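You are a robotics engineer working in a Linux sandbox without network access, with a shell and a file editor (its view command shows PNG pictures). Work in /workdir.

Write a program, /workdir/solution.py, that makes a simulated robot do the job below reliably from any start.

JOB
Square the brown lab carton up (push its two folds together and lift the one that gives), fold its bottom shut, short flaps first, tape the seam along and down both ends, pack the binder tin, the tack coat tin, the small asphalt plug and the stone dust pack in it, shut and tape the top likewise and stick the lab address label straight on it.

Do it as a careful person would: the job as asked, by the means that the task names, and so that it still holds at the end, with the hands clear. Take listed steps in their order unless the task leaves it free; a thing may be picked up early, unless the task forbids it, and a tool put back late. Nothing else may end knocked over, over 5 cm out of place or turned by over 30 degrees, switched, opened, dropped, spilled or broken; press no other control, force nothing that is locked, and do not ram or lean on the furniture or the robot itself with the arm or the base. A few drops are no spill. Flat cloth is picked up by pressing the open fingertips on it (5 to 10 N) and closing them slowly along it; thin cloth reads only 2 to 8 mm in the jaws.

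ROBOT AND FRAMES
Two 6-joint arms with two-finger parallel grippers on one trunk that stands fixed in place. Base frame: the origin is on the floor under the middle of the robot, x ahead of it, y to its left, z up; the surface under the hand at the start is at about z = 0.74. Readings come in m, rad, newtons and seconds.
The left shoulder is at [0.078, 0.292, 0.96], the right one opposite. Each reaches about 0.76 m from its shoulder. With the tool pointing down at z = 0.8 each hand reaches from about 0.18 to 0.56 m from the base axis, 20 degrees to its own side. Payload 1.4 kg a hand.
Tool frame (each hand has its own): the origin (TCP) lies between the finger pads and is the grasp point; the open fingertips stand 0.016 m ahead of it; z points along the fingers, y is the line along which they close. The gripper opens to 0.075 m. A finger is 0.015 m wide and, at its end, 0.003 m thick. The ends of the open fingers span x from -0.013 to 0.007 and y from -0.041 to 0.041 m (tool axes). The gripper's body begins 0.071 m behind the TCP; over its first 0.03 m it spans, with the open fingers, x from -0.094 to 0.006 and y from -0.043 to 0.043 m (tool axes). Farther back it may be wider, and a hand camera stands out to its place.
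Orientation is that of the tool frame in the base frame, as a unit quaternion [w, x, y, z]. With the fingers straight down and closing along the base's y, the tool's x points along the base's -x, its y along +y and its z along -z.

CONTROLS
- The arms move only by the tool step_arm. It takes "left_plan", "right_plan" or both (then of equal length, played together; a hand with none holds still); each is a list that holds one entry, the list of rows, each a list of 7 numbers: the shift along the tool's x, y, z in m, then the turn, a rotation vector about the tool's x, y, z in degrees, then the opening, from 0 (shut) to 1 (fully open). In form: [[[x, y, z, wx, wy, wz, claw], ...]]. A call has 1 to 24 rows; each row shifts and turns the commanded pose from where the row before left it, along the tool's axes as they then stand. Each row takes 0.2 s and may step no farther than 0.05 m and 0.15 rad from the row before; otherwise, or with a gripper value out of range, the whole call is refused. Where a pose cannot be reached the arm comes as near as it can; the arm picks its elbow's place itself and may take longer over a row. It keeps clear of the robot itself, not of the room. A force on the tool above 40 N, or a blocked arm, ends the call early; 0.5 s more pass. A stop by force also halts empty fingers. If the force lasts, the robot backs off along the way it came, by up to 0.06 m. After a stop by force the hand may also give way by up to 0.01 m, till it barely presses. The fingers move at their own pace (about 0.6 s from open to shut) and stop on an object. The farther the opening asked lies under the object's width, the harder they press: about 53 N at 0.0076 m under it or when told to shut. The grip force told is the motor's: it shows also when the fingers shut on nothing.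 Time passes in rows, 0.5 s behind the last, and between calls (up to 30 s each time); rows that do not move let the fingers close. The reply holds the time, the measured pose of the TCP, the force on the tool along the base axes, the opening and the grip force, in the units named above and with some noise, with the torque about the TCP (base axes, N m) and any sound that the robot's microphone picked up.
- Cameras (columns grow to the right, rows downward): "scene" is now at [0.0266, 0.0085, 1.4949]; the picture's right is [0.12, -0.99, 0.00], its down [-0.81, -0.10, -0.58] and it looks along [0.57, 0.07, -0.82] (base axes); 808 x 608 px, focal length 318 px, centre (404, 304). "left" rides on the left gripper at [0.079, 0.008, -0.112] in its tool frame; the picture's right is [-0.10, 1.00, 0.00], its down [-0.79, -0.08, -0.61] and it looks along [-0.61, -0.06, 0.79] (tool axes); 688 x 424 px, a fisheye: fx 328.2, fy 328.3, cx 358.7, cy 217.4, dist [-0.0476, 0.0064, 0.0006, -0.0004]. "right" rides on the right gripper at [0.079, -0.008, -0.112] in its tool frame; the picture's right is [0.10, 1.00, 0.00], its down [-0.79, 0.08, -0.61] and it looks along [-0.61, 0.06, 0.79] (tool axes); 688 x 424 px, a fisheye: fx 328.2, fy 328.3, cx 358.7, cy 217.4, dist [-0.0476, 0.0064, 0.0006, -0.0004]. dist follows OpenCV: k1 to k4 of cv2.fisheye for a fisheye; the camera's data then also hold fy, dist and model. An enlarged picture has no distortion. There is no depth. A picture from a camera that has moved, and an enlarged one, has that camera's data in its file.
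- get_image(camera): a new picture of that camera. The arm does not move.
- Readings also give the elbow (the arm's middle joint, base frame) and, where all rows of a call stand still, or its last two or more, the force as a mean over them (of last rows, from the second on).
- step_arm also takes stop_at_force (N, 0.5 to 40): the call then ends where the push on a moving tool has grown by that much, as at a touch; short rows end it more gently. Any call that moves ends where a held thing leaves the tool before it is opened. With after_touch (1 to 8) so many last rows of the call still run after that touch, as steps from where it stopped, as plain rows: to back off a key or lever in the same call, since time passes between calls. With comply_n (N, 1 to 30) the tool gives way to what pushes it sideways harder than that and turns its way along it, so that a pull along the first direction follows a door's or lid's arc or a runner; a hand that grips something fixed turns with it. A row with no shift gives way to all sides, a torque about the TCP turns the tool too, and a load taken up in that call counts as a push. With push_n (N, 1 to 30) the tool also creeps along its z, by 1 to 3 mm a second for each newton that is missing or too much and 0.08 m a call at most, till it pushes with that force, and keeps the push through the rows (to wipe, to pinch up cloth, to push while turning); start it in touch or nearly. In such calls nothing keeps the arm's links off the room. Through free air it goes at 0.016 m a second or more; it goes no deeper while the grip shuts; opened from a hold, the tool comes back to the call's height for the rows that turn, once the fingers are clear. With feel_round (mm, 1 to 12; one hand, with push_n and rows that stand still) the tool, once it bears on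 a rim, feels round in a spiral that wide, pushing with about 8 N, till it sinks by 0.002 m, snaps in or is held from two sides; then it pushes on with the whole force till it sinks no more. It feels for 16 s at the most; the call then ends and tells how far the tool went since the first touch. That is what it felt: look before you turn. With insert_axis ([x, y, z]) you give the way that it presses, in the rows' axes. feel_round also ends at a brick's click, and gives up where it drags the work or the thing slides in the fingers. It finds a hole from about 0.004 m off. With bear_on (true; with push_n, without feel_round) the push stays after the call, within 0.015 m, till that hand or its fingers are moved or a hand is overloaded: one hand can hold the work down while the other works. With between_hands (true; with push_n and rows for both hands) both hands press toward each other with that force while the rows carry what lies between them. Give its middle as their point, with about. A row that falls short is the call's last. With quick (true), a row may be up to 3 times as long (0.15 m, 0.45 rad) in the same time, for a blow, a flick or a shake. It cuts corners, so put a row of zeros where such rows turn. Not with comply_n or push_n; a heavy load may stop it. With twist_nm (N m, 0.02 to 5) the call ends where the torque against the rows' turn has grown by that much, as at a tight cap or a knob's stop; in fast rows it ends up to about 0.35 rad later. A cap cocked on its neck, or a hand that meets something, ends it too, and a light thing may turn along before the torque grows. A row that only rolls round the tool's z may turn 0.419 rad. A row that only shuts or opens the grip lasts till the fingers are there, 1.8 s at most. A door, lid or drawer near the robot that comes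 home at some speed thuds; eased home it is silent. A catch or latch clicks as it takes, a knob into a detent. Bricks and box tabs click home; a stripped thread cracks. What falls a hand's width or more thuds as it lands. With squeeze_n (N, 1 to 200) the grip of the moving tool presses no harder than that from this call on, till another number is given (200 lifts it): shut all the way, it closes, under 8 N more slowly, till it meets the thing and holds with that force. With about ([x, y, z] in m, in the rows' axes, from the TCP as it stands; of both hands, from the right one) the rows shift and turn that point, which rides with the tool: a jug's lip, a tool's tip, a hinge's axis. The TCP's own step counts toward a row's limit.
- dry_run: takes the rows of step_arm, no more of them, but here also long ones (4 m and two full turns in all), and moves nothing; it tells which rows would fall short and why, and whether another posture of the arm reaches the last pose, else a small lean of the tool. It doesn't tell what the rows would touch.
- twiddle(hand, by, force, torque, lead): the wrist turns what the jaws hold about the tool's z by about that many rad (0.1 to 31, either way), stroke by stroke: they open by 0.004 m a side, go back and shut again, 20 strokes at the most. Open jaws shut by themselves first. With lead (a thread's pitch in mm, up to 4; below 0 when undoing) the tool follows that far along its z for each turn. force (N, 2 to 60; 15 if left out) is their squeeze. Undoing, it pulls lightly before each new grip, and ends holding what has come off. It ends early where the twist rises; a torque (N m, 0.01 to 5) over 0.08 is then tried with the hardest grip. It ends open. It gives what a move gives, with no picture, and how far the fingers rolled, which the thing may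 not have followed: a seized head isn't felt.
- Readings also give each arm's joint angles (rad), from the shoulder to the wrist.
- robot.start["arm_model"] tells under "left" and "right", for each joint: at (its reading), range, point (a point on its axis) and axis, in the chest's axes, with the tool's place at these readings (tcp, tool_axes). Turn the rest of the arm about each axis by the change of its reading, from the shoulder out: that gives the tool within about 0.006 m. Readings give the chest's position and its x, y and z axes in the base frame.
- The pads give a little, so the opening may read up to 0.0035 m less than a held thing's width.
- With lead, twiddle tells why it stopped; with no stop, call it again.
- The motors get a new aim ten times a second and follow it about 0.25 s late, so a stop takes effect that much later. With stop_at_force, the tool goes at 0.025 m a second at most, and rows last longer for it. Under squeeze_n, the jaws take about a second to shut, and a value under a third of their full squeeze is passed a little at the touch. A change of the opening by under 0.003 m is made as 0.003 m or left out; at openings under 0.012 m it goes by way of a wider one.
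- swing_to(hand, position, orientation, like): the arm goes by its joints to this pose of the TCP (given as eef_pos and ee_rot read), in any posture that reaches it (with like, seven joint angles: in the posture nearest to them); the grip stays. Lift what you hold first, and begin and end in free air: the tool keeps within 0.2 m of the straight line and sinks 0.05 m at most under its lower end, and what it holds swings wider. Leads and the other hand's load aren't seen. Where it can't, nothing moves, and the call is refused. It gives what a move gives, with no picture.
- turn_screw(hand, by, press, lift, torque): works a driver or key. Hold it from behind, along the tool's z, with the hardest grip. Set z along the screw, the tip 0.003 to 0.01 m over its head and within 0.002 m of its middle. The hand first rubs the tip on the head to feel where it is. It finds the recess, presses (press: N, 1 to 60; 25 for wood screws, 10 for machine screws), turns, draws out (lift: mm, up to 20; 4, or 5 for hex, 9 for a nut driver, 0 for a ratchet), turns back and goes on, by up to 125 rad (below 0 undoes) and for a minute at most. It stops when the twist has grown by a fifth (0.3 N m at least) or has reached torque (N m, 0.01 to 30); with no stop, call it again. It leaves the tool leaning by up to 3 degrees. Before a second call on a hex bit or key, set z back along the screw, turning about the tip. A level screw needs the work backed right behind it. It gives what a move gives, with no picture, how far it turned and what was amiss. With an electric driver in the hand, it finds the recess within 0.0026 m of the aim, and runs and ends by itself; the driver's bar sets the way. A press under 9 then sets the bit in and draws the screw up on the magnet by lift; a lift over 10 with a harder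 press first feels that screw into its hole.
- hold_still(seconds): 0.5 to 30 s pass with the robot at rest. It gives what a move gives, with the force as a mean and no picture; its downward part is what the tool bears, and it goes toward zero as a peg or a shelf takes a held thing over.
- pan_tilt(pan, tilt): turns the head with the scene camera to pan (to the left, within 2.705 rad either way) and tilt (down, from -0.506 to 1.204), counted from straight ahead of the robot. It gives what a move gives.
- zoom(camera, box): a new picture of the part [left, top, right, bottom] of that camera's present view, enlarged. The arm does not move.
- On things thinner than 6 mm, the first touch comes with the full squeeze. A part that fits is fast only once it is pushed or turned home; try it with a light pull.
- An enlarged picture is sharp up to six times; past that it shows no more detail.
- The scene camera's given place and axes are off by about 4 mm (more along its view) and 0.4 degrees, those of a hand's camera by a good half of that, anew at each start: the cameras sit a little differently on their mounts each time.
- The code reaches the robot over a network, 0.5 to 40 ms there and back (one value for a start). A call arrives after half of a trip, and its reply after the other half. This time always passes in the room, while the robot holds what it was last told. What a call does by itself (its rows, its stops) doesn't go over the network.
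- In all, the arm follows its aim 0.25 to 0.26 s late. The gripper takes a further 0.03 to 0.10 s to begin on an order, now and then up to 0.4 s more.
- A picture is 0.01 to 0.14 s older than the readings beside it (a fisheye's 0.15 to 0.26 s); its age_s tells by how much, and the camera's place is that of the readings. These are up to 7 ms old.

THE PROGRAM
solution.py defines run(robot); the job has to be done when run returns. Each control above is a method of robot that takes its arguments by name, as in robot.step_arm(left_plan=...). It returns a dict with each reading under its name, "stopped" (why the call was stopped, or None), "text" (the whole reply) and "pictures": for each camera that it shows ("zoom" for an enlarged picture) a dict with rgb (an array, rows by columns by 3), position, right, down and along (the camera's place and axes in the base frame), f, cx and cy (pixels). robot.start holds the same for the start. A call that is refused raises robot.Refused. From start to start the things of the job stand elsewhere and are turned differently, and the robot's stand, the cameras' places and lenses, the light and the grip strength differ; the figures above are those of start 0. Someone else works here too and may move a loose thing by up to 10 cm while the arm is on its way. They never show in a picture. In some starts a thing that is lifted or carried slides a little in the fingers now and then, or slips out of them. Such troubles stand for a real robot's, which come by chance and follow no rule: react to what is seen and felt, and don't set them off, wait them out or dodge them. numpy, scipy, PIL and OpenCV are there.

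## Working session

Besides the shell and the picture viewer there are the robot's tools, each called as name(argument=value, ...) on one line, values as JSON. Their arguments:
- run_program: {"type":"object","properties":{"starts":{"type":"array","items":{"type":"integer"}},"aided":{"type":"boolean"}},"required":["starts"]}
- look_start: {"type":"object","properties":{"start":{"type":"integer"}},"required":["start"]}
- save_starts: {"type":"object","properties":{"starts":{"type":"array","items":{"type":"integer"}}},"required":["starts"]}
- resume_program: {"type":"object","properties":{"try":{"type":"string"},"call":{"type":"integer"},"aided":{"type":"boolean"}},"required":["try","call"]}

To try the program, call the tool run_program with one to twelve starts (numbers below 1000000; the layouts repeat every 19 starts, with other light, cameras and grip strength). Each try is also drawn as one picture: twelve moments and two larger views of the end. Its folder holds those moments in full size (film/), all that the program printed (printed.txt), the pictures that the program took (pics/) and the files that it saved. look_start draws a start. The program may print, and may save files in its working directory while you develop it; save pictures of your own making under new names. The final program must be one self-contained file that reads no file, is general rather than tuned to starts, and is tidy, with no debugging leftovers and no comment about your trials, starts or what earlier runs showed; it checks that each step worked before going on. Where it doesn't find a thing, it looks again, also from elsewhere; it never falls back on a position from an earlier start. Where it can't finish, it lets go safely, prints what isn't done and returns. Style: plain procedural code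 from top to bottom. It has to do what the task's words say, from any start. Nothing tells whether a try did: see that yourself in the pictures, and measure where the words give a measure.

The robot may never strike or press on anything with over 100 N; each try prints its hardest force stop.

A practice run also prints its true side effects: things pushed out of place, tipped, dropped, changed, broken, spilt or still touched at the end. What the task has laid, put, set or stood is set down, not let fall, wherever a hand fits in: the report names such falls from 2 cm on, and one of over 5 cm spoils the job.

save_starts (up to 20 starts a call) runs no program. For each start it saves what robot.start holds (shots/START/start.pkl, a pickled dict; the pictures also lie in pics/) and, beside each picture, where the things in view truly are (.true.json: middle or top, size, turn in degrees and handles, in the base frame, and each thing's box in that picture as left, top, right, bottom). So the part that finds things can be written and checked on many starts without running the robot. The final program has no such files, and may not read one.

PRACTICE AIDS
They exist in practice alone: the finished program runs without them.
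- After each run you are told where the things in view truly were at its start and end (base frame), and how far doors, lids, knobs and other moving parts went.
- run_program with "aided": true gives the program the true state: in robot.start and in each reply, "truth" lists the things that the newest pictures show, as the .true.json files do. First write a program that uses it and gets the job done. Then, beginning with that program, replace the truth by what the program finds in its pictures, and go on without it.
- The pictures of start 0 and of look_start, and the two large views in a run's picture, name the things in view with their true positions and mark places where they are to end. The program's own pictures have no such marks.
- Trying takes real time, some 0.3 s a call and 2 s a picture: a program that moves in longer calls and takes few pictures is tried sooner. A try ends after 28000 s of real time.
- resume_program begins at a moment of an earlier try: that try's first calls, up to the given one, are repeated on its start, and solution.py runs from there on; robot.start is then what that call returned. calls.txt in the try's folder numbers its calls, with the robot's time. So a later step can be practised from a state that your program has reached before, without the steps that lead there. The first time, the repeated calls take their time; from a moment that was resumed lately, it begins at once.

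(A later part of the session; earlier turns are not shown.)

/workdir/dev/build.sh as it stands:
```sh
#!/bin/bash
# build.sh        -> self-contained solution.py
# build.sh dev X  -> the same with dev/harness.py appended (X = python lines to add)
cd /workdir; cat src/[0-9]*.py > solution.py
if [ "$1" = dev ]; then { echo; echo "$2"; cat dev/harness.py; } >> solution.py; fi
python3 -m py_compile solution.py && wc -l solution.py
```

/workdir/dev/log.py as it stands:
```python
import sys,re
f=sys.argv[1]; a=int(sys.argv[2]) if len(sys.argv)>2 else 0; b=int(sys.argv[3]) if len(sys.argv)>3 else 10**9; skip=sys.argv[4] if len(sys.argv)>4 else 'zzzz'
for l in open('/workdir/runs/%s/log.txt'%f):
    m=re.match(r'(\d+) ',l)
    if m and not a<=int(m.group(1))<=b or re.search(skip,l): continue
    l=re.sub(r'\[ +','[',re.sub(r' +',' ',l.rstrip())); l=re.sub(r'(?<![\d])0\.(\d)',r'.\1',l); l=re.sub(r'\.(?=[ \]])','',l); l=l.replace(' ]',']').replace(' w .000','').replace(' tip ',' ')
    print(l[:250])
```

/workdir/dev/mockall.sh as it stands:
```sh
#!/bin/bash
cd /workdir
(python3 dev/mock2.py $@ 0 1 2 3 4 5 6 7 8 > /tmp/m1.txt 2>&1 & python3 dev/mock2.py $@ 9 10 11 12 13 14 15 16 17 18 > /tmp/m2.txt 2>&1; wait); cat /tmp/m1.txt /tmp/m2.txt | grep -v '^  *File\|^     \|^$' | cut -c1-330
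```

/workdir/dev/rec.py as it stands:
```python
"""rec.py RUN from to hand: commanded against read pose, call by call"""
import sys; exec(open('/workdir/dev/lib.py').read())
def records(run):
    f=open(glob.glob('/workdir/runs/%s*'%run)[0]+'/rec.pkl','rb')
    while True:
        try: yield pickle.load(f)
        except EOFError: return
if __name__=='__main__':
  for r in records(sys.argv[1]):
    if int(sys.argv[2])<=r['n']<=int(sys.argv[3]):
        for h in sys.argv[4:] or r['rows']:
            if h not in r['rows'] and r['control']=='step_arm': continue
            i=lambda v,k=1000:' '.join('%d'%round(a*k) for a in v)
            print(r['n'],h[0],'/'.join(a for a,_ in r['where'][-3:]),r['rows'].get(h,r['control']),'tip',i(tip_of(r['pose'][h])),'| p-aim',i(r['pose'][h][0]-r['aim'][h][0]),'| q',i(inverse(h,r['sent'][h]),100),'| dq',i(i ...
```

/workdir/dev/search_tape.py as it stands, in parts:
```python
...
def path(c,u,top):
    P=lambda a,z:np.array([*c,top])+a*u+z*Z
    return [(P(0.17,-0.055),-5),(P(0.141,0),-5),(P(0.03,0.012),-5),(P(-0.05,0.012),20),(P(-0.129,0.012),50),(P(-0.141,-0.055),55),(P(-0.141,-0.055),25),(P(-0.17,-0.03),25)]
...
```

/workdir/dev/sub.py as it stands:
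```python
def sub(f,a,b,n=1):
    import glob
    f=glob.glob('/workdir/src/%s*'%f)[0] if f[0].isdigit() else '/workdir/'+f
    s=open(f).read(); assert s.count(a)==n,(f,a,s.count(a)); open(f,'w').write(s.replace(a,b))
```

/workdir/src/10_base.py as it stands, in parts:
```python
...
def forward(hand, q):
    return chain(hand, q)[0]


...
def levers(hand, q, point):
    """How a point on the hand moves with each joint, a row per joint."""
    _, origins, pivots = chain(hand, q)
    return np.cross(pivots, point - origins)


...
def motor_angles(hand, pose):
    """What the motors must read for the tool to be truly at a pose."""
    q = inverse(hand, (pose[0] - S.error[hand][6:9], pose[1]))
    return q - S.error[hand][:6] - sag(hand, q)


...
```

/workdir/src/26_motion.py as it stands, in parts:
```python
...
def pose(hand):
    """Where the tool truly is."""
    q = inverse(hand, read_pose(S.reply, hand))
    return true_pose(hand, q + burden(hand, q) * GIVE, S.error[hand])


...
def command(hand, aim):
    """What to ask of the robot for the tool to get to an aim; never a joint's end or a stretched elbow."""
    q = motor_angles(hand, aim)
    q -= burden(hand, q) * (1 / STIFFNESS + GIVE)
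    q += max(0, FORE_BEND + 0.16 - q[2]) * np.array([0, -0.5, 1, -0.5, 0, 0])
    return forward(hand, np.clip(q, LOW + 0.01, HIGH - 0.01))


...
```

```bash
cd /workdir; cat > /tmp/e.py <<'E'
import sys; sys.path.insert(0,'/workdir/dev')
from sub import sub
sub('10','''    way, bias = bend @ levers(hand, q, pose[0]), forward(hand, motor_angles(hand, pose))[0] - pose[0]
    far = np.linalg.norm(way) + 1e-9
    return forward(hand, q + bend * min(far, 0.1, 0.098 - bias @ way / far) / far)
''','''    way, bias = bend @ levers(hand, q, pose[0]), command(hand, pose)[0] - pose[0]
    far = np.linalg.norm(way) + 1e-9
    return forward(hand, q + bend * min(1, np.clip(0.098 - bias @ way / far, 0.08, 0.1) / far))
''')
E
python3 /tmp/e.py; sed -n 1,40p dev/mock2.py | cut -c1-200; dev/build.sh; time dev/mockall.sh -q
```

```text
"""kinematic mock of the real program: python3 dev/mock2.py 0 1 2 ... ; perception is replaced by the truth"""
import sys,glob,pickle,time,traceback,collections,numpy as np
sys.path.insert(0,'/workdir/dev')
from layouts import truth
np.set_printoptions(precision=3,suppress=True,linewidth=200)
for f in sorted(glob.glob('/workdir/src/[0-9]*.py')): exec(compile(open(f).read(),f,'exec'))
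NAMES={'gun':'red tape gun','label':'lab address label'}
def cloud3(*a):
    p,l,j=arm_cloud(*a); return np.vstack([p,l]),np.r_[np.zeros(len(p)),np.full(len(l),0.036)],j
class Mock:
    class Refused(Exception): pass
    def __init__(s,n):
        s.start=pickle.load(open(f'/workdir/shots/{n}/start.pkl','rb')); s.T=truth(n)
        f=f'/workdir/runs/070_start{n}/b.pkl'
        if n in(4,8,13,17): s.T.update({t['name']:t for t in pickle.load(open(f,'rb'))['truth']})
        if n==15: s.T['red tape gun']=dict(centre=[0.37,-0.275,0.769],yaw=10)
        s.r={k:v for k,v in s.start.items() if k not in('pictures','truth')}; s.P={h:read_pose(s.r,h) for h in SIDE}; s.low={}; s.calls=0; s.pics=0
    def reply(s,dt=0.0,**k):
        s.r['time']+=dt; s.calls+=1
        for h in SIDE: s.r[h+'_eef_pos']=list(s.P[h][0]); s.r[h+'_ee_rot']=list(np.roll(Rotation.from_matrix(s.P[h][1]).as_quat(),1))
        return {**s.r,'text':'','stopped':None,**k}
    def mark(s,what,value):
        names=[f.name for f in traceback.extract_stack() if '/src/' in f.filename and f.name not in('run','attempt','play','ask','move','shift','travel','<listcomp>','park','settle','grip')]
        key=('/'.join(names[-2:]),what)
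        s.low[key]=min(s.low.get(key,1),value)
    def step_arm(s,**kw):
        pl={h:kw[h+'_plan'][0] for h in SIDE if h+'_plan' in kw}; n=len(next(iter(pl.values())))
        assert all(len(r)==n for r in pl.values()) and 1<=n<=24
        for i in range(n):
            for h,rows in pl.items():
                r=np.array(rows[i]); assert np.linalg.norm(r[:3])<=0.05 and np.linalg.norm(np.radians(r[3:6]))<=0.15 and 0<=r[6]<=1
                p,R=s.P[h]; s.P[h]=(p+R@r[:3],R@turned(np.radians(r[3:6]))); s.r[h+'_grip_width']=max(0.075*r[6],s.between(h))
                if CHECK and (i%2 or i==n-1):
                    pts,rad,_=cloud3(h,s.P[h] if not NOISE else true_pose(h,inverse(h,s.P[h]),S.error[h]),s.r[h+'_grip_width']+0.008*(s.between(h)>0))
                    s.mark(h+' body',(gaps(stacked(BODY),pts)-rad).min())
                    for name,th in S.things.items():
                        if name!='carton' and not(NOISE and any(f.name in('take','take_label','drag_item') for f in traceback.extract_stack()) and name!='feeder') and name not in [l.name for l in S.he
            if CHECK and (i%2 or i==n-1):
                d=raw_arms(s.P,False); fr=[x for x in traceback.extract_stack() if '/src/' in x.filename]
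                s.mark('arms'+(' L%d %s'%([x for x in fr if x.name in('tape_seam','lay_label','fold_short_flaps','fold_long_flap','carry_carton') or x is fr[1]][-1].lineno,nearest(s.P)) if d<0.003 els
2337 solution.py
   choose put the binder tin down 7 
   choose put the stone dust pack down 6 
== 0: t=1235 calls=522 pics=121 cpu=15.9 
   choose put the stone dust pack down 5 
== 1: t=1203 calls=508 pics=120 cpu=13.6 
== 2: t=1225 calls=528 pics=120 cpu=12.5 
== 3: t=1189 calls=502 pics=118 cpu=12.4 
== 4: t=1196 calls=504 pics=118 cpu=11.9 
== 5: t=1166 calls=489 pics=115 cpu=11.3 
   choose put the binder tin down 8 
   choose put the stone dust pack down 6 
   choose put the small asphalt plug down 8 
== 6: t=1195 calls=502 pics=118 cpu=15.2 
   choose put the stone dust pack down 7 
== 7: t=1227 calls=516 pics=119 cpu=15.6 
== 8: t=1257 calls=535 pics=122 cpu=13.0 
   choose put the binder tin down 8 
   choose put the stone dust pack down 7 
== 9: t=1190 calls=501 pics=118 cpu=14.8 
== 10: t=1206 calls=515 pics=119 cpu=12.1 
   choose put the stone dust pack down 7 
== 11: t=1187 calls=500 pics=118 cpu=17.7 
== 12: t=1227 calls=525 pics=121 cpu=13.0 
== 13: t=1211 calls=516 pics=119 cpu=11.5 
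   choose carry the carton 6 
   choose carry the carton 5 
== 14: t=1233 calls=524 pics=120 cpu=18.0 
   choose put the stone dust pack down 7 
== 15: t=1212 calls=510 pics=120 cpu=18.0 
   choose put the binder tin down 8 
== 16: t=1190 calls=503 pics=118 cpu=12.9 
   choose put the stone dust pack down 7 
   choose carry the carton 6 
== 17: t=1190 calls=492 pics=116 cpu=14.9 
== 18: t=1194 calls=503 pics=117 cpu=12.3 
real	2m27.119s
user	4m25.717s
sys	0m2.216s
```

```bash
cd /workdir; for s in 222 230 232; do grep -n "not gripped\|held up\|no longer" runs/103_start$s/log.txt | cut -c1-150; done; sed -n 1,168p src/80_packing.py
```

```text
37:127 145 keep_in_reach: the tack coat tin was not gripped
39:127 144 keep_in_reach: the tack coat tin was not gripped
120:381 646 pack: a hand is held up
# ---------------------------------------------------------------- packing

SLOTS = {"binder tin": (1, None), PACK: (-1, None),  # two stacks that the short flaps can swing past:
         "tack coat tin": (1, "binder tin"), "small asphalt plug": (-1, PACK)}  # the side, and what lies under
SNUG = 0.008


def item_width(name):
    return 2 * ITEMS[name][1][1]


def item_grasps(hand, name, item, pitches=(0, 15, 25, 35, 43, 50, 55, 60)):
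    """Ways to grip a thing by its sides, the plainest first unless it keeps failing. A box turns into line with the fingers."""
    radial = heading(item.at - base(hand)[:2])
    along = (item.yaw - radial + 90) % 180 - 90
    offs = along + np.array([0, -180 * np.sign(along), 12, -12]) if name == PACK else (0, 30, -30, 60, -60, 90, -90)
    for off, pitch in product(np.roll(offs, -(S.failures // 2)), pitches):
        R = tool(radial + off, pitch)
        beyond = (0.004 if name == PACK else 0.014) * np.interp(pitch, (10, 40, 55, 60), (0, 1, 1, 0.5))
        height = np.interp(pitch, (35, 55, 60), (0.012, 0.024, 0.028))
        yield tip_at(level(item.at, TABLE + height) + beyond * toward(radial + off), R)


def best_grasp(name, item, world):
    """A hand and its grasp, and the room that they have."""
    hands = sorted(SIDE, key=lambda hand: apart(base(hand), item.at))
    return roomiest([(hand, grasp) for hand in hands for grasp in item_grasps(hand, name, item)],
                    lambda option: access(*option, world, OPEN), SNUG)


def packing_grasp(name, item, world):
    """The right hand's grasp from straight above, and its room. The robot keeps its fingers well off its body."""
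    def measures(grasp):
        yield from access("right", grasp, world, OPEN)
        yield gaps(stacked(BODY), arm_cloud("right", command("right", grasp), OPEN)[0]).min() - 0.018
    return roomiest(item_grasps("right", name, item, [0]), measures, 2 * SNUG)


def take_item(hand, name, grasp):
    take(hand, name, grasp, OPEN, item_width(name), 1.2, 18)
    lift(hand)


def drag_item(name):
    """With a fingertip on its top, slide a thing to where it can be gripped. Tells whether there was room for that."""
    item, world = S.things[name], obstacles([name])
    hand = nearer_hand(item.at)
    radial, top = heading(item.at - base(hand)[:2]), TABLE + 2 * ITEMS[name][1][2]
    crowded = min(0.002, spacing(name, item) - SNUG - 0.002)

    def finger(at, beyond, R):
        return tip_at(level(at, top) + beyond * toward(radial), R)

    def measures(option):
        way, *style = option
        for share in (0, 1, 0.25, 0.5, 0.75):
            yield from access(hand, finger(item.at + share * way, *style), world, 0.0)
            yield spacing(name, changed(item, at=item.at + share * way)) - crowded
        yield best_grasp(name, changed(item, at=item.at + way), world)[1]

    ways = [length * toward(radial + 180 + turn)[:2] for length, turn in product((0.06, 0.1, 0.15), (0, 30, -30, 60, -60, 90, -90))]
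    slants = [tool(radial, pitch, roll) for pitch, roll in product((32, 38, 20), (90, -90, 110, -110))]  # a flatter tip slips
    (way, *style), free = roomiest(product(ways, (0.006, -0.002, -0.009, -0.015), slants), measures, 0.005)
    if free < 0:
        return False
    travel({hand: above(finger(item.at, *style), HOVER)}, 0.0)
    start = finger(spot(hand, name).at, *style)
    move({hand: [moved(start, 0.012 * Z)]})
    settle({hand: moved(start, 0.012 * Z)}, 0.002)
    move({hand: [pushing(hand, moved(start, share * level(way, 0)), -6 * Z) for share in (0, 0.5, 1.15)]}, 0.005)
    note(name, changed(item, at=item.at + way))
    move({hand: [moved(start, level(way, 0.01)), above(moved(start, level(way, 0)), HOVER)]}, 0.015)
    return True


def move_item(name, spots, suits):
    """Carry a thing to the first free spot that suits."""
    for _ in range(3):
        item, world = S.things[name], obstacles([name])
        (hand, grasp), free = best_grasp(name, item, world)
        if free > 0.004 or not drag_item(name):
            break
        locate(name)
    else:
        raise Trouble(f"the {name} does not slide")
    if free < -0.005:
        raise Trouble(f"the {name} is out of reach")

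    def measures(target):
        yield spacing(name, target) - 0.025
        yield from access(hand, carried(grasp, item, target), world, OPEN)
        yield suits(target)

    swing = heading(item.at - base(hand)[:2])
    target = choose((SimpleNamespace(at=spot, yaw=item.yaw + heading(spot - base(hand)[:2]) - swing + turn)
                     for spot, turn in product(np.array(spots), (0, 30, -30, 60, -60))),
                    measures, f"put the {name} down", SNUG)
    take_item(hand, name, grasp)
    put_down(hand, target)


def keep_in_reach(name):
    """Move a thing aside if the carton is going to stand too close in front of it."""
    standing = changed(work_places(S.things["carton"])[0], stance="upright")
    worlds = [obstacles([name, "table"], carton=changed(standing, at=standing.at + (0.015, dy))) for dy in (-0.025, 0.025)]

    def suits(item):
        clear = gaps(stacked(shape("carton", standing)), skin(shape(name, item))).min() - 0.05
        return min(clear, *(best_grasp(name, item, world)[1] for world in worlds))

    if suits(locate(name)) < 0.004 and -0.3 < S.things[name].at[1] < 0.2:
        spots = product(np.arange(0.5, 0.66, 0.05), np.r_[-0.55:-0.36:0.06, 0.16:0.5:0.06])
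        move_item(name, sorted(spots, key=lambda spot: apart(spot, S.things[name].at)), suits)


def way_in(name):
    """The hand's poses from over the carton down to a thing's place in it, leaning away from the long wall."""
    (centre, u, v), (side, under), half = frame(), SLOTS[name], ITEMS[name][1]
    lean, across = (15, 0.038) if side > 0 else (7, 0.032)  # the wrist's housing has to clear the far flap
    R = rot(u, side * lean) @ tool(heading(u) + 180)
    rest = BOARD + 0.002 + (2 * ITEMS[under][1][2] if under else 0) + half[2] + half[1] * sin(lean)
    return [tip_at(level(centre + side * share * across * v, TABLE + height) + 0.006 * R[:, 2], R)
            for share, height in ((0.53, 0.245), (0.66, 0.17), (0.9, 0.115), (1, rest + 0.035), (1, rest))]


def gone_in(name):
    """Whether a thing has left the fingers over the carton and is not to be seen beside it."""
    centre, u, v = frame()
    way = level(S.things[name].at - centre[:2], 0) if name in S.things else np.zeros(3)
    if abs(way @ u) > LONG / 2 or abs(way @ v) > SHORT / 2:
        return False
    S.things.pop(name, None)
    if thing := seen_from_head(name, search(name, S.overview)):
        note(name, thing)
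    return not thing


def pack(name):
    """The right hand takes a thing from straight above; one that lies too far for that is brought nearer first."""
    bring_carton(work_places)
    if gone_in(name):
        return
    for needed in (0.01, 0.005, 0.003):
        item, world = locate(name), obstacles([name, "table"])
        grasp, free = packing_grasp(name, item, world)
        if free > needed:
            break
        spots = product(np.arange(max(0.24, S.table[0] + 0.05), 0.53, 0.03), np.r_[-0.5:-0.33:0.04, 0.055:0.2:0.015])
        move_item(name, sorted(spots, key=lambda spot: abs(apart(spot, base("right")) - 0.4) + 0.1 * apart(spot, item.at)),
                  lambda target: packing_grasp(name, target, world)[1] / 2)
    else:
        raise Trouble(f"the {name} can't be taken from above")
    carton = see_carton()
    take_item("right", name, grasp)
    over, *down, goal = way_in(name)
    travel({"right": over})
    check_load("right")
    for stop in down:
        move({"right": [stop]}, 0.012)
        settle({"right": stop}, 0.002)
    lower("right", goal, item_width(name) + 0.008)
    move({"right": down[-1:]}, 0.006)
    move({"right": [*down[-2::-1], over]}, 0.015)
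    park()
    if apart(see_carton().at, carton.at) > 0.02:
        raise Trouble("the carton has moved under the hand")
```

```bash
cd /workdir; python3 dev/rec.py 103_start222 116 129 | cut -c1-190; python3 dev/log.py 103_start222 112 136 | cut -c1-150; python3 dev/rec.py 103_start232 372 382 | cut -c1-190; python3 dev/log.py 103_start232 370 390 | cut -c1-150
```

```text
118 r take_item/take/move 3 tip 544 -269 796 | p-aim 0 2 4 | q 3 90 121 78 6 -2 | dq 0 -1 0 0 0 0 | F 6 1 1 w75 right joints allow a turn about the tool's z of: [2.094, -2.094]
119 r take/settle/move 1 tip 544 -270 790 | p-aim 0 3 3 | q 3 91 121 78 6 -3 | dq 1 -1 0 0 0 1 | F 1 0 2 w75 right joints allow a turn about the tool's z of: [2.094, -2.094]
120 r take/shift/move 7 tip 550 -271 759 | p-aim 2 2 11 | q 3 99 122 69 6 -3 | dq 0 -2 0 2 0 0 | F -4 0 3 w75 right joints allow a turn about the tool's z of: [2.094, -2.094]
121 r take/settle/move 1 tip 552 -271 759 | p-aim 4 2 18 | q 3 100 122 68 6 -3 | dq 0 -3 -3 4 0 0 | F -3 0 5 w75 right joints allow a turn about the tool's z of: [2.094, -2.094]
122 r take/settle/move 1 tip 552 -272 758 | p-aim 7 1 24 | q 3 101 124 66 6 -3 | dq 0 -3 -4 6 -1 0 | F 6 1 10 w75 right joints allow a turn about the tool's z of: [2.094, -2.094]
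123 r take/settle/move 1 tip 551 -272 755 | p-aim 8 0 27 | q 3 101 126 64 7 -3 | dq 1 -4 -3 5 -2 0 | F 0 2 10 w75 right joints allow a turn about the tool's z of: [2.094, -2.094]
124 r take/settle/move 1 tip 550 -271 754 | p-aim 10 0 29 | q 3 102 125 65 8 -3 | dq 1 -5 -2 4 -3 0 | F -2 1 10 w75 right joints allow a turn about the tool's z of: [2.094, -2.094]
125 r take_item/take/grip 4 tip 547 -274 740 | p-aim 6 -3 15 | q 3 102 125 65 8 -3 | dq 0 -2 -1 2 -1 0 | F -2 0 4 w0 right joints allow a turn about the tool's z of: [2.094, -2.094]
127 r take_item/take/grip 4 tip 546 -256 742 | p-aim 6 14 17 | q 3 102 125 65 8 -3 | dq 2 -2 -2 2 3 1 | F 0 3 5 w75 right joints allow a turn about the tool's z of: [2.094, -2.094]
128 r _run_code/withdraw/move 11 tip 544 -255 818 | p-aim -2 1 -4 | q 5 89 111 90 11 -2 | dq 0 1 0 0 0 0 | F 2 0 -1 w75 right joints allow a turn about the tool's z of: [2.094, -2.094]
129 r withdraw/park/travel 16 tip 205 -527 1035 | p-aim 2 -2 0 | q -101 -12 167 127 7 -4 | dq 0 1 -1 0 0 0 | F 3 -3 3 w75 right joints allow a turn about the tool's z of: [2.269, -2.094]
112 124 seen scene binder tin err [.3 -.6] share .92 vis 1.00
112 124 == step 6 keep the tack coat tin within reach cpu 11
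114 124 seen scene tack coat tin err [-.3 1.5] share .94 vis 1.00
114 124 choose put the tack coat tin down (.55 -.37 -12) 10
117 130 seen right tack coat tin err [.7 -2.5] share .94 vis 1.00
127 145 keep_in_reach: the tack coat tin was not gripped
132 152 seen scene tack coat tin err [-.3 1.6] share .95 vis 1.00
133 152 seen scene tack coat tin err [-.3 1.6] share .95 vis 1.00
134 152 seen scene tack coat tin err [-.3 1.6] share .95 vis 1.00
134 152 == step 7 keep the small asphalt plug within reach cpu 13
136 152 seen scene small asphalt plug err [-1.5 -.9] share .88 vis 1.00
136 152 == step 8 keep the stone dust pack within reach cpu 13
376 l take_item/take/travel 17 tip 648 331 818 | p-aim -2 0 1 | q 4 84 136 16 2 2 | dq 0 -1 1 0 0 0 | F -7 0 1 w75 left joints allow a turn about the tool's z of: [2.094, -2.094]
379 l take_item/take/move 3 tip 657 332 792 | p-aim -2 0 1 | q 5 93 132 12 2 3 | dq 0 -1 1 0 0 0 | F -6 -1 2 w75 left joints allow a turn about the tool's z of: [2.094, -2.094]
380 l take/settle/move 1 tip 660 334 792 | p-aim -2 1 2 | q 5 93 131 11 2 3 | dq 0 -1 1 0 0 0 | F -11 -1 2 w75 left joints allow a turn about the tool's z of: [1.92, -2.094]
381 l take/shift/move 7 tip 687 334 775 | p-aim 10 0 19 | q 5 106 123 8 2 3 | dq 0 -2 0 -2 0 0 | F -11 -1 5 w75 left joints allow a turn about the tool's z of: [1.92, -2.094]
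382 l _run_code/withdraw/move 11 tip 684 334 848 | p-aim -3 0 -7 | q 5 91 113 27 2 3 | dq 0 0 2 -2 0 0 | F 0 0 -2 w75 left joints allow a turn about the tool's z of: [1.92, -2.094]
371 635 carton upright [.388 -.124] -90.0 fold 90.0 share .96 err [3.9 -1.6] -.1 wall 90 bot -,-,-,- top -,0,1,-
371 635 == step 14 pack the binder tin cpu 30
373 635 carton upright [.387 -.124] -90.0 fold 90.0 share .96 err [3.4 -1.1] -.1 wall 90 bot -,-,-,- top -,0,1,-
373 635 choose put the carton (.39 -.12 -90) 111
375 635 seen scene binder tin err [-.1 -1.3] share .93 vis 1.00
375 635 choose put the binder tin down (.26 .07 -81) 8
378 642 seen left binder tin err [-2 -.4] share .86 vis 1.00
381 646 pack: a hand is held up
386 654 seen scene binder tin err [-.1 -1.1] share .92 vis 1.00
387 654 seen scene binder tin err [0 -1.1] share .92 vis 1.00
388 654 carton upright [.388 -.124] -89.4 fold 90.0 share .96 err [3.9 -1.1] .5 wall 90 bot -,-,-,- top -,0,1,-
388 654 choose put the carton (.39 -.12 -90) 111
390 654 seen scene binder tin err [0 -1] share .92 vis 1.00
390 654 choose put the binder tin down (.26 .07 -76) 8
```

```bash
cd /workdir; cat src/20_shapes.py src/24_room.py src/30_pictures.py
```

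```text
# ---------------------------------------------------------------- shapes of the things

ITEMS = {"binder tin": ("red", (0.0275, 0.0275, 0.018)),
         "tack coat tin": ("blue", (0.0275, 0.0275, 0.018)),
         "small asphalt plug": ("dark", (0.0255, 0.0255, 0.019)),
         "stone dust pack": ("green", (0.0375, 0.025, 0.017))}
PACK = "stone dust pack"
POSTER = np.array([0.42, 0.3])
POSTER_LEAN = 30.0
LABEL = np.array([0.114, 0.076])
LABEL_Z = 0.815
GUN_Z = 0.769
GUN_HUB = np.array([0.036, 0.009, 0.0])
GUN_RING = 0.0372
GUN_ROLLER = np.array([0.142, -0.0505, 0.0])
LONG, SHORT, WALL, FLAP, BOARD = 0.25, 0.17, 0.101, 0.086, 0.004
FLAT = 2.0  # the angle between the walls of the carton as it comes
SHUT = (90, 90, 90, 90)  # the angles of the flaps at a taped end


def part(centre, R, half, round_=False):
    """A box, or a cylinder about its third axis."""
    return SimpleNamespace(centre=np.asarray(centre, float), R=R, half=np.asarray(half, float), round=round_)


def placed(parts, p, R):
    return [part(p + R @ a.centre, R @ a.R, a.half, a.round) for a in parts]


BOX_CORNERS = np.array(list(product((-1, 1), repeat=3)), float)
RIM_POINTS = np.array([[cos(a), sin(a), z] for a in range(0, 360, 15) for z in (-1, 1)])


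def corners(a):
    return a.centre + ((RIM_POINTS if a.round else BOX_CORNERS) * a.half) @ a.R.T


def stacked(parts):
    return tuple(np.array([getattr(a, field) for a in parts]) for field in ("centre", "R", "half", "round"))


def gaps(stack, points):
    """From each point to the nearest of the stacked parts, below zero inside it."""
    centres, turns, halves, round_ = stack
    d = np.abs((points - centres[:, None]) @ turns)
    d[round_, :, 0], d[round_, :, 1] = np.hypot(d[round_, :, 0], d[round_, :, 1]), 0
    x, y, z = np.moveaxis(d - halves[:, None], -1, 0)
    deepest = np.maximum(np.maximum(x, y), z)
    return np.where(deepest < 0, deepest, np.sqrt(sum(np.maximum(a, 0) ** 2 for a in (x, y, z)))).min(0)


def skin(parts, spacing=0.02):
    """Points spread over the surfaces of parts."""
    points = []
    for a in parts:
        if a.round:
            points.append(np.vstack([corners(a), a.centre + a.R[:, 2] * a.half[2], a.centre - a.R[:, 2] * a.half[2]]))
        else:
            grid = np.array(list(product(*(np.linspace(-1, 1, int(2 * h / spacing) + 2) for h in a.half))))
            points.append(a.centre + (grid[np.abs(grid).max(1) == 1] * a.half) @ a.R.T)
    return np.vstack(points)


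GUN = [part(GUN_HUB, np.eye(3), (0.054, 0.054, 0.026), True),
       part((-0.092, -0.018, 0), np.eye(3), (0.063, 0.011, 0.016)),
       part(GUN_ROLLER, np.eye(3), (0.013, 0.013, 0.026), True),
       part((0.108, -0.022, 0), rot(Z, -40), (0.032, 0.01, 0.026)),
       part((-0.03, 0, -0.028), np.eye(3), (0.025, 0.033, 0.001))]


def carton_parts(centre, R, fold=90.0, upper=(0, 0, 0, 0), lower=(0, 0, 0, 0)):
    """Walls and flaps. R holds u, the way across and the way up the tube; the flaps' angles are
    those of the left, right, near and far one, 0 when open and 90 when shut."""
    slant = toward(fold)
    walls = ((-LONG / 2 * X, slant, SHORT, 1), (LONG / 2 * X, slant, SHORT, -1),
             (-SHORT / 2 * slant, X, LONG, -1), (SHORT / 2 * slant, X, LONG, 1))
    parts = []
    for k, (middle, along, length, sense) in enumerate(walls):
        out = sense * cross(Z, along)
        middle = middle + BOARD / 2 * out
        parts.append(part(middle, axes(along, Z), (length / 2, BOARD / 2, WALL / 2)))
        for up, angles in ((Z, upper), (-Z, lower)):
            way = cos(angles[k]) * up - sin(angles[k]) * out
            hinge = middle + (WALL / 2 - BOARD * (length == SHORT)) * up
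            parts.append(part(hinge + FLAP / 2 * way, axes(along, way), (length / 2 - 0.003, BOARD / 2, FLAP / 2)))
    return placed(parts, centre, R)


def carton_centre(thing):
    height = {"lying": BOARD + SHORT / 2 * sin(thing.fold), "on flaps": WALL / 2 + FLAP, "upright": WALL / 2 + 0.002}
    return level(thing.at, TABLE + height[thing.stance])


def shape(name, thing):
    """The parts of a thing that stands at thing.at, turned by thing.yaw."""
    R = rot(Z, thing.yaw)
    if name == "carton":
        R = R @ rot(X, 90) if thing.stance == "lying" else R
        return carton_parts(carton_centre(thing), R, thing.fold, thing.upper, thing.lower)
    if name == "gun":
        return placed(GUN, level(thing.at, GUN_Z), R)
    if name == "label":
        return [part(level(thing.at, LABEL_Z), R, (*LABEL / 2, 0.0005))]
    if name == "feeder":
        return [part(level(thing.at, TABLE + 0.0375), R, (0.059, 0.06, 0.0375))]
    if name == "poster":
        R = R @ rot(Y, thing.lean)
        return [part(level(thing.at, TABLE + 0.002) + POSTER[1] / 2 * R[:, 2], R, (0.0005, *POSTER / 2))]
    half = ITEMS[name][1]
    return [part(level(thing.at, TABLE + half[2]), R, half, name != PACK)]


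def changed(thing, **changes):
    return SimpleNamespace(**{**vars(thing), **changes})


def wedge(sense):
    """Points on one shut finger."""
    rows = [np.linspace([0.007 + 0.009 * s, sense * thick, 0.016 - 0.058 * s],
                        [-0.008 - 0.052 * s, sense * thick, 0.016 - 0.058 * s], 2 + int(3 * s))
            for s in np.linspace(0, 1, 5) for thick in (0, 0.003 + 0.023 * s)]
    return np.vstack(rows + [skin([part((-0.037, sense * 0.014, -0.054), np.eye(3), (0.055, 0.014, 0.008))], 0.03)])


LENS = np.array([0.079, 0, -0.112])
FINGERS = (wedge(1), wedge(-1))
HAND_BLOCKS = [skin([part(centre, np.eye(3), half)], 0.03) for centre, half in (
    ((-0.038, 0, -0.068), (0.058, 0.045, 0.012)), ((-0.055, 0, -0.108), (0.045, 0.035, 0.028)),
    ((-0.043, 0, -0.168), (0.043, 0.042, 0.032)), ((0.085, 0, -0.12), (0.015, 0.02, 0.015)),
    ((0.035, 0, -0.12), (0.035, 0.005, 0.005)))]


def hand_blocks(width):
    """The hand as clouds of points in tool axes, each one convex."""
    return [FINGERS[0] + width / 2 * Y, FINGERS[1] - width / 2 * Y] + HAND_BLOCKS


# ---------------------------------------------------------------- room for the arms

BODY = [part((-0.055, 0, 0.43), np.eye(3), (0.2, 0.45, 0.43)), part((0, 0, 0.8), np.eye(3), (0.055, 0.055, 0.8), True),
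        *(part(level(base(hand), 0.8), np.eye(3), (0.06, 0.06, 0.16), True) for hand in SIDE)]
HAND_CLOUDS = {}


def obstacles(ignore=(), **supposed):
    """All solid parts, stacked for gaps(); things can be left out, or supposed to be elsewhere."""
    things = {**S.things, **supposed}
    parts = BODY + [a for name, thing in things.items() if name not in ignore for a in shape(name, thing)]
    if "table" not in ignore:
        parts = parts + [part((0.7, 0, TABLE - 0.3), np.eye(3), (0.6, 1.0, 0.3))]
    return stacked(parts)


def arm_cloud(hand, pose, opening=None, loads=True):
    """Points on the hand and its load, the centres of balls that cover the forearm and wrist, and the joints' places."""
    opening = round(S.claw[hand] if opening is None else opening, 3)
    if opening not in HAND_CLOUDS:
        HAND_CLOUDS[opening] = np.vstack(hand_blocks(opening))
    points = HAND_CLOUDS[opening]
    if S.held[hand] and loads:
        points = np.vstack([points, S.held[hand].skin])
    _, joints, pivots = chain(hand, inverse(hand, pose))
    links = np.vstack([np.linspace(joints[2], joints[3], 8), np.linspace(joints[3], joints[4], 3)[1:], joints[4] + 0.04 * pivots[4]])
    return pose[0] + points @ pose[1].T, links, joints


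def room(hand, pose, world, opening=None):
    """How far the arm stays from the obstacles and from itself; below zero also out of its reach."""
    free = 0.4 * freedom(hand, pose)
    if free < 0:
        return free
    points, links, joints = arm_cloud(hand, pose, opening)
    bone, near = unit(joints[2] - joints[1]), points - joints[1]
    own = np.linalg.norm(near - np.clip(near @ bone, 0, UPPER)[:, None] * bone, axis=1).min() - 0.035
    around = gaps(world, np.vstack([links, points]))
    return min(free, own, around[:len(links)].min() - 0.036, around[len(links):].min())


def spacing(name, thing):
    """How far a thing would stay from the other things and the robot's body."""
    return gaps(obstacles([name, "table"]), skin(shape(name, thing), 0.03)).min()


def whole_arm(hand, aim, loads):
    """Like arm_cloud, for all links and with the berth that the robot gives them. It goes by the commanded pose."""
    points, _, (_, shoulder, elbow, wrist, knuckle, _) = arm_cloud(hand, command(hand, aim), None, loads)
    tube = rot(cross(Z, wrist - base(hand)), np.degrees(FORE_BEND)) @ unit(wrist - elbow)
    links = ((np.linspace(shoulder, elbow, 14), 0.047), ([wrist - 0.192 * tube], 0.062), ([knuckle], 0.04),
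             (np.linspace(wrist - 0.17 * tube, wrist - 0.07 * tube, 6), 0.044), (np.linspace(wrist - 0.05 * tube, wrist, 3), 0.052))
    balls = ((points, 0.01), *links)
    return np.vstack([centres for centres, _ in balls]), np.array([radius for centres, radius in balls for _ in centres])


def between_arms(aims, loads=True):
    (a, ra), (b, rb) = (whole_arm(hand, aims[hand], loads) for hand in SIDE)
    return (cdist(a, b) - ra[:, None] - rb).min()


def roomiest(options, measure, enough=0.012):
    """The first option whose measures are all large enough, or else the one whose least is largest."""
    best, most = None, -np.inf
    for option in options:
        least = np.inf
        for value in measure(option):
            least = min(least, value)
            if least <= most:
                break
        if least >= enough:
            return option, least
        if least > most:
            best, most = option, least
    return best, most


def rows_between(a, b, step, turn):
    angle = np.arccos(np.clip((np.trace(a[1].T @ b[1]) - 1) / 2, -1, 1))
    return max(1, int(np.ceil(max(np.linalg.norm(b[0] - a[0]) / step, angle / turn) - 1e-6)))


def joint_path(hand, a, b):
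    start, end = inverse(hand, a), inverse(hand, b)
    probe = [forward(hand, start + (end - start) * s) for s in np.linspace(0, 1, 5)]
    pace = 6 if S.held[hand] and S.held[hand].weight > 2 else 10
    count = 4 * max(rows_between(*pair, 0.004, 0.013) for pair in zip(probe, probe[1:])) // pace + 1
    return [forward(hand, start + (end - start) * (k + 1) / count) for k in range(count - 1)] + [b]


def route(hand, start, goal, other=None):
    """A path that keeps clear of everything, and of the other arm if its pose is given; else None."""
    world = obstacles()

    def clearance(pose):
        free = room(hand, pose, world)
        return free if other is None or free < 0 else min(free, between_arms({hand: pose, OTHER[hand]: other}))

    ends = [(end[0], clearance(end) - 0.004) for end in (start, goal)]

    def leg(a, b):
        path = joint_path(hand, a, b)
        for pose in path[len(path) // 2::-4] + path[len(path) // 2::4] + path:
            if clearance(pose) < min(0.02, *(free + 0.2 * np.linalg.norm(pose[0] - p) for p, free in ends)):
                return None
        return path

    def exits(end):
        shifts = (0.06 * Z, -0.07 * end[1][:, 2], 0.14 * Z, 0.08 * (Z + SIDE[hand] * Y), 0.1 * SIDE[hand] * Y)
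        return [end] + [out for shift in shifts if leg(end, out := eased(hand, moved(end, shift)))]

    if direct := leg(start, goal):
        return direct
    outs, ins = exits(start), exits(goal)
    for a, b in sorted(product(range(len(outs)), range(len(ins))), key=sum)[1:]:
        if middle := leg(outs[a], ins[b]):
            return (joint_path(hand, start, outs[a]) if a else []) + middle + (joint_path(hand, ins[b], goal) if b else [])
    chance, centre = np.random.default_rng(0), (inverse(hand, start) + inverse(hand, goal)) / 2
    for k in range(400):
        via = forward(hand, np.clip(centre + chance.normal(size=6) * (0.25 + k / 400), LOW + 0.15, HIGH - 0.15))
        if clearance(via) > 0.03:
            first = next((joint_path(hand, start, a) + path for a in outs if (path := leg(a, via))), None)
            last = first and next((path + joint_path(hand, b, goal) for b in ins if (path := leg(via, b))), None)
            if last:
                return first + last
    return None


# ---------------------------------------------------------------- pictures

def project(picture, points):
    x, y, z = np.moveaxis((points - picture.position) @ picture.R, -1, 0)
    if picture.dist is None:
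        scale = 1 / np.maximum(z, 1e-3)
    else:
        radius = np.hypot(x, y) + 1e-12
        angle = np.arctan2(radius, z)
        scale = angle * np.polyval([*picture.dist[::-1], 1], angle ** 2) / radius
    return np.stack([x * scale, y * scale], -1) * picture.f + picture.middle


def rays(picture, pixels):
    """Lines of sight of a picture without distortion."""
    flat = (np.asarray(pixels, float) - picture.middle) / picture.f
    return np.concatenate([flat, np.ones_like(flat[..., :1])], -1) @ picture.R.T


def meet(picture, sight, point, normal):
    """Where lines of sight meet a plane."""
    return picture.position + sight * ((point - picture.position) @ normal / (sight @ normal))[..., None]


def sample(picture, image, points):
    pixels = project(picture, points).astype(np.float32)
    return cv2.remap(image, pixels[..., 0], pixels[..., 1], cv2.INTER_LINEAR)


def developed(reply, key, camera):
    """A picture of a reply, with the camera's place as the robot tells it."""
    data = reply["pictures"][key]
    R = Rotation.from_matrix(np.column_stack([data["right"], data["down"], data["along"]])).as_matrix()
    picture = SimpleNamespace(camera=camera, rgb=np.asarray(data["rgb"]), f=data["f"], dist=data.get("dist"),
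                              middle=np.array([data["cx"], data["cy"]]) - 0.5, told=(np.array(data["position"]), R))
    if camera != "scene":
        p, held = read_pose(S.reply, camera)
        picture.q = inverse(camera, (p, held))
        picture.mount = held.T @ (picture.told[0] - p), held.T @ R
    return corrected(picture, S.error)


def corrected(picture, errors):
    """The picture with its camera where it truly was."""
    error = errors[picture.camera]
    if picture.camera == "scene":
        return changed(picture, position=picture.told[0] + error[:3], R=turned(error[3:]) @ picture.told[1])
    p, R = true_pose(picture.camera, picture.q, error)
    return changed(picture, position=p + R @ (picture.mount[0] + error[9:12]),
                   R=R @ turned(error[12:]) @ picture.mount[1])


def photo(camera):
    return developed(ask("get_image", camera=camera), camera, camera)


def close_up(point, radius):
    """An enlarged picture of the scene camera round a point."""
    wide = S.overview
    height, width = wide.rgb.shape[:2]
    half = np.clip(radius * wide.f / ((point - wide.position) @ wide.R[:, 2]), height / 12, height / 2 - 1)
    half = np.array([half * width / height, half])
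    middle = np.clip(project(wide, point), half, [width, height] - half)
    return developed(ask("zoom", camera="scene", box=[float(a) for a in (*(middle - half), *(middle + half))]),
                     "zoom", "scene")


def aimed(picture, point, radius, size=420):
    """The part of a picture round a point, as seen by a camera without distortion that looks straight at it."""
    along = unit(point - picture.position)
    view = changed(picture, R=axes(unit(cross(picture.R[:, 1], along)), along), dist=None,
                   f=size / 2 * max(np.linalg.norm(point - picture.position) / radius, 0.7),
                   middle=np.full(2, size / 2 - 0.5))
    points = view.position + rays(view, np.moveaxis(np.indices((size, size))[::-1], 0, -1))
    view.rgb = sample(picture, picture.rgb, points)
    view.grey = table_colour(picture)
    return view


def table_colour(picture):
    """The colour of the bare table in this picture, against which all other colours are judged."""
    grid = np.stack(np.meshgrid(np.arange(0.28, 0.75, 0.005), np.arange(-0.6, 0.6, 0.005), [TABLE]), -1)[:, :, 0]
    pixels = sample(picture, picture.rgb, grid).reshape(-1, 3).astype(float)
    pixels = pixels[(pixels.min(1) > 0.72 * pixels.max(1)) & (pixels.mean(1) > 85) & (pixels.mean(1) < 200)]
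    if len(pixels) > 150:
        S.grey[picture.camera] = np.median(pixels, 0)
    return S.grey[picture.camera]


def ramp(values, low, high):
    return np.clip((values - low) / (high - low), 0, 1)


def likeness(rgb, grey, colour):
    """For each pixel, from 0 to 1, how well it fits a named colour."""
    logs = np.log(cv2.GaussianBlur(rgb.astype(np.float32), (0, 0), 1.0) + 4) - np.log(np.float32(grey) + 4)
    red, yellow, light = logs[..., 0] - logs[..., 1], logs[..., 1] - logs[..., 2], logs.mean(-1)
    warm, plain = red + yellow, ramp(np.abs(red) + np.abs(yellow), 0.4, 0.2)
    if colour == "card":
        return ramp(warm, 0.1, 0.4) * ramp(yellow - 0.4 * red, -0.05, 0.05) * ramp(light, -2.2, -1.8)
    if colour == "bare card":
        return ramp(warm, 0.1, 0.4) * ramp(warm, 0.9, 0.7) * ramp(light, -1.6, -1.2)
    if colour == "gun":
        return ramp(warm, 0.4, 0.8)
    if colour == "red":
        return ramp(red - yellow, 0.15, 0.5)
    if colour == "orange":
        return ramp(yellow, 0.4, 0.55) * ramp(red, 0.25, 0.35)
    if colour == "blue":
        return ramp(-warm, 0.2, 0.6) * ramp(-yellow, 0.05, 0.2)
    if colour == "green":
        return ramp(yellow - red, 0.15, 0.55) * ramp(-red, 0.05, 0.25)
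    if colour == "dark":
        return ramp(light, -0.3, -0.6) * ramp(np.abs(warm), 0.7, 0.4)
    if colour == "speckled":
        grain = cv2.GaussianBlur(np.abs(light - cv2.GaussianBlur(light, (0, 0), 3)), (0, 0), 2.5)
        return ramp(grain, 0.02, 0.05) * ramp(light, 0, -0.3)
    if colour == "paper":
        return ramp(warm, 0.35, 0.2)
    if colour == "white":
        return ramp(light, 0.05, 0.25) * plain
    return ramp(light, -0.5, -0.3) * ramp(np.abs(red) + np.abs(yellow), 0.16, 0.1)


def outline(picture, clouds, paints=repeat(1)):
    """The mask of the pixels that convex clouds of points cover; a paint of 0 rubs out what lies behind."""
    mask = np.zeros(picture.rgb.shape[:2], np.uint8)
    for cloud, paint in zip(clouds, paints):
        cloud = cloud[(cloud - picture.position) @ picture.R[:, 2] > 0.01]
        if len(cloud) > 2:
            pixels = np.clip(project(picture, cloud), -4000, 4000) * 16
            cv2.fillConvexPoly(mask, cv2.convexHull(pixels.astype(np.int32)), paint, shift=4)
    return mask


def hidden(picture, names=()):
    """The mask of the pixels that the robot, the named things or the picture's border take up."""
    clouds = [np.array([[x, y, 0.86] for x in np.linspace(-0.1, 0.152, 8) for y in np.linspace(-0.4, 0.4, 9)])]
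    for hand in SIDE:
        p, R = pose(hand)
        blocks = hand_blocks(width(hand))
        own = picture.camera == hand
        clouds += [p + block @ R.T for block in (blocks[:3] if own else blocks)]
        if S.held[hand] and S.held[hand].name in names:
            clouds.append(p + S.held[hand].skin @ R.T)
        if not own:
            joints = chain(hand, inverse(hand, (p, R)))[1]
            clouds += [np.vstack([joints[k] + 0.04 * BOX_CORNERS, joints[k + 1] + 0.035 * BOX_CORNERS]) for k in (1, 2, 3)]
    clouds += [corners(a) for name in names if name in S.things for a in shape(name, S.things[name])]
    mask = outline(picture, clouds) | (picture.rgb.max(-1) == 0)
    return cv2.dilate(mask, np.ones((7, 7), np.uint8))


def match(view, colour, parts_for, start, steps, ignore=(), paints=repeat(1)):
    """Fit the outline of a shape to the pixels of a colour. Gives the shape's numbers, a score, the share
    of it that is visible, and the shares of its visible part and of a band round it that have the colour."""
    seen = 1 - hidden(view, ignore)
    gain = (2 * likeness(view.rgb, view.grey, colour) - 1) * seen

    def mask(numbers):
        return outline(view, [corners(a) for a in parts_for(numbers)], paints)

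    def score(numbers):
        return cv2.sumElems(cv2.copyTo(gain, mask(numbers)))[0]

    best, steps = np.array(start, float), np.diag(steps)
    steps = steps[steps.any(1)]
    top = score(best)
    for scale in (1, 0.5, 0.25, 0.12, 0.06, 0.03):
        for _ in range(12):
            before = top
            for step in np.vstack([steps, -steps]) * scale:
                value = score(best + step)
                if value > top:
                    best, top = best + step, value
            if top == before:
                break
    inside = mask(best)
    band = (cv2.dilate(inside, np.ones((31, 31), np.uint8)) - inside) & seen
    share, around = (0.5 + 0.5 * gain[region > 0].sum() / max(int(region.sum()), 1) for region in (inside & seen, band))
    return SimpleNamespace(numbers=best, score=top, visible=(inside & seen).sum() / max(int(inside.sum()), 1), share=share, around=around)
```

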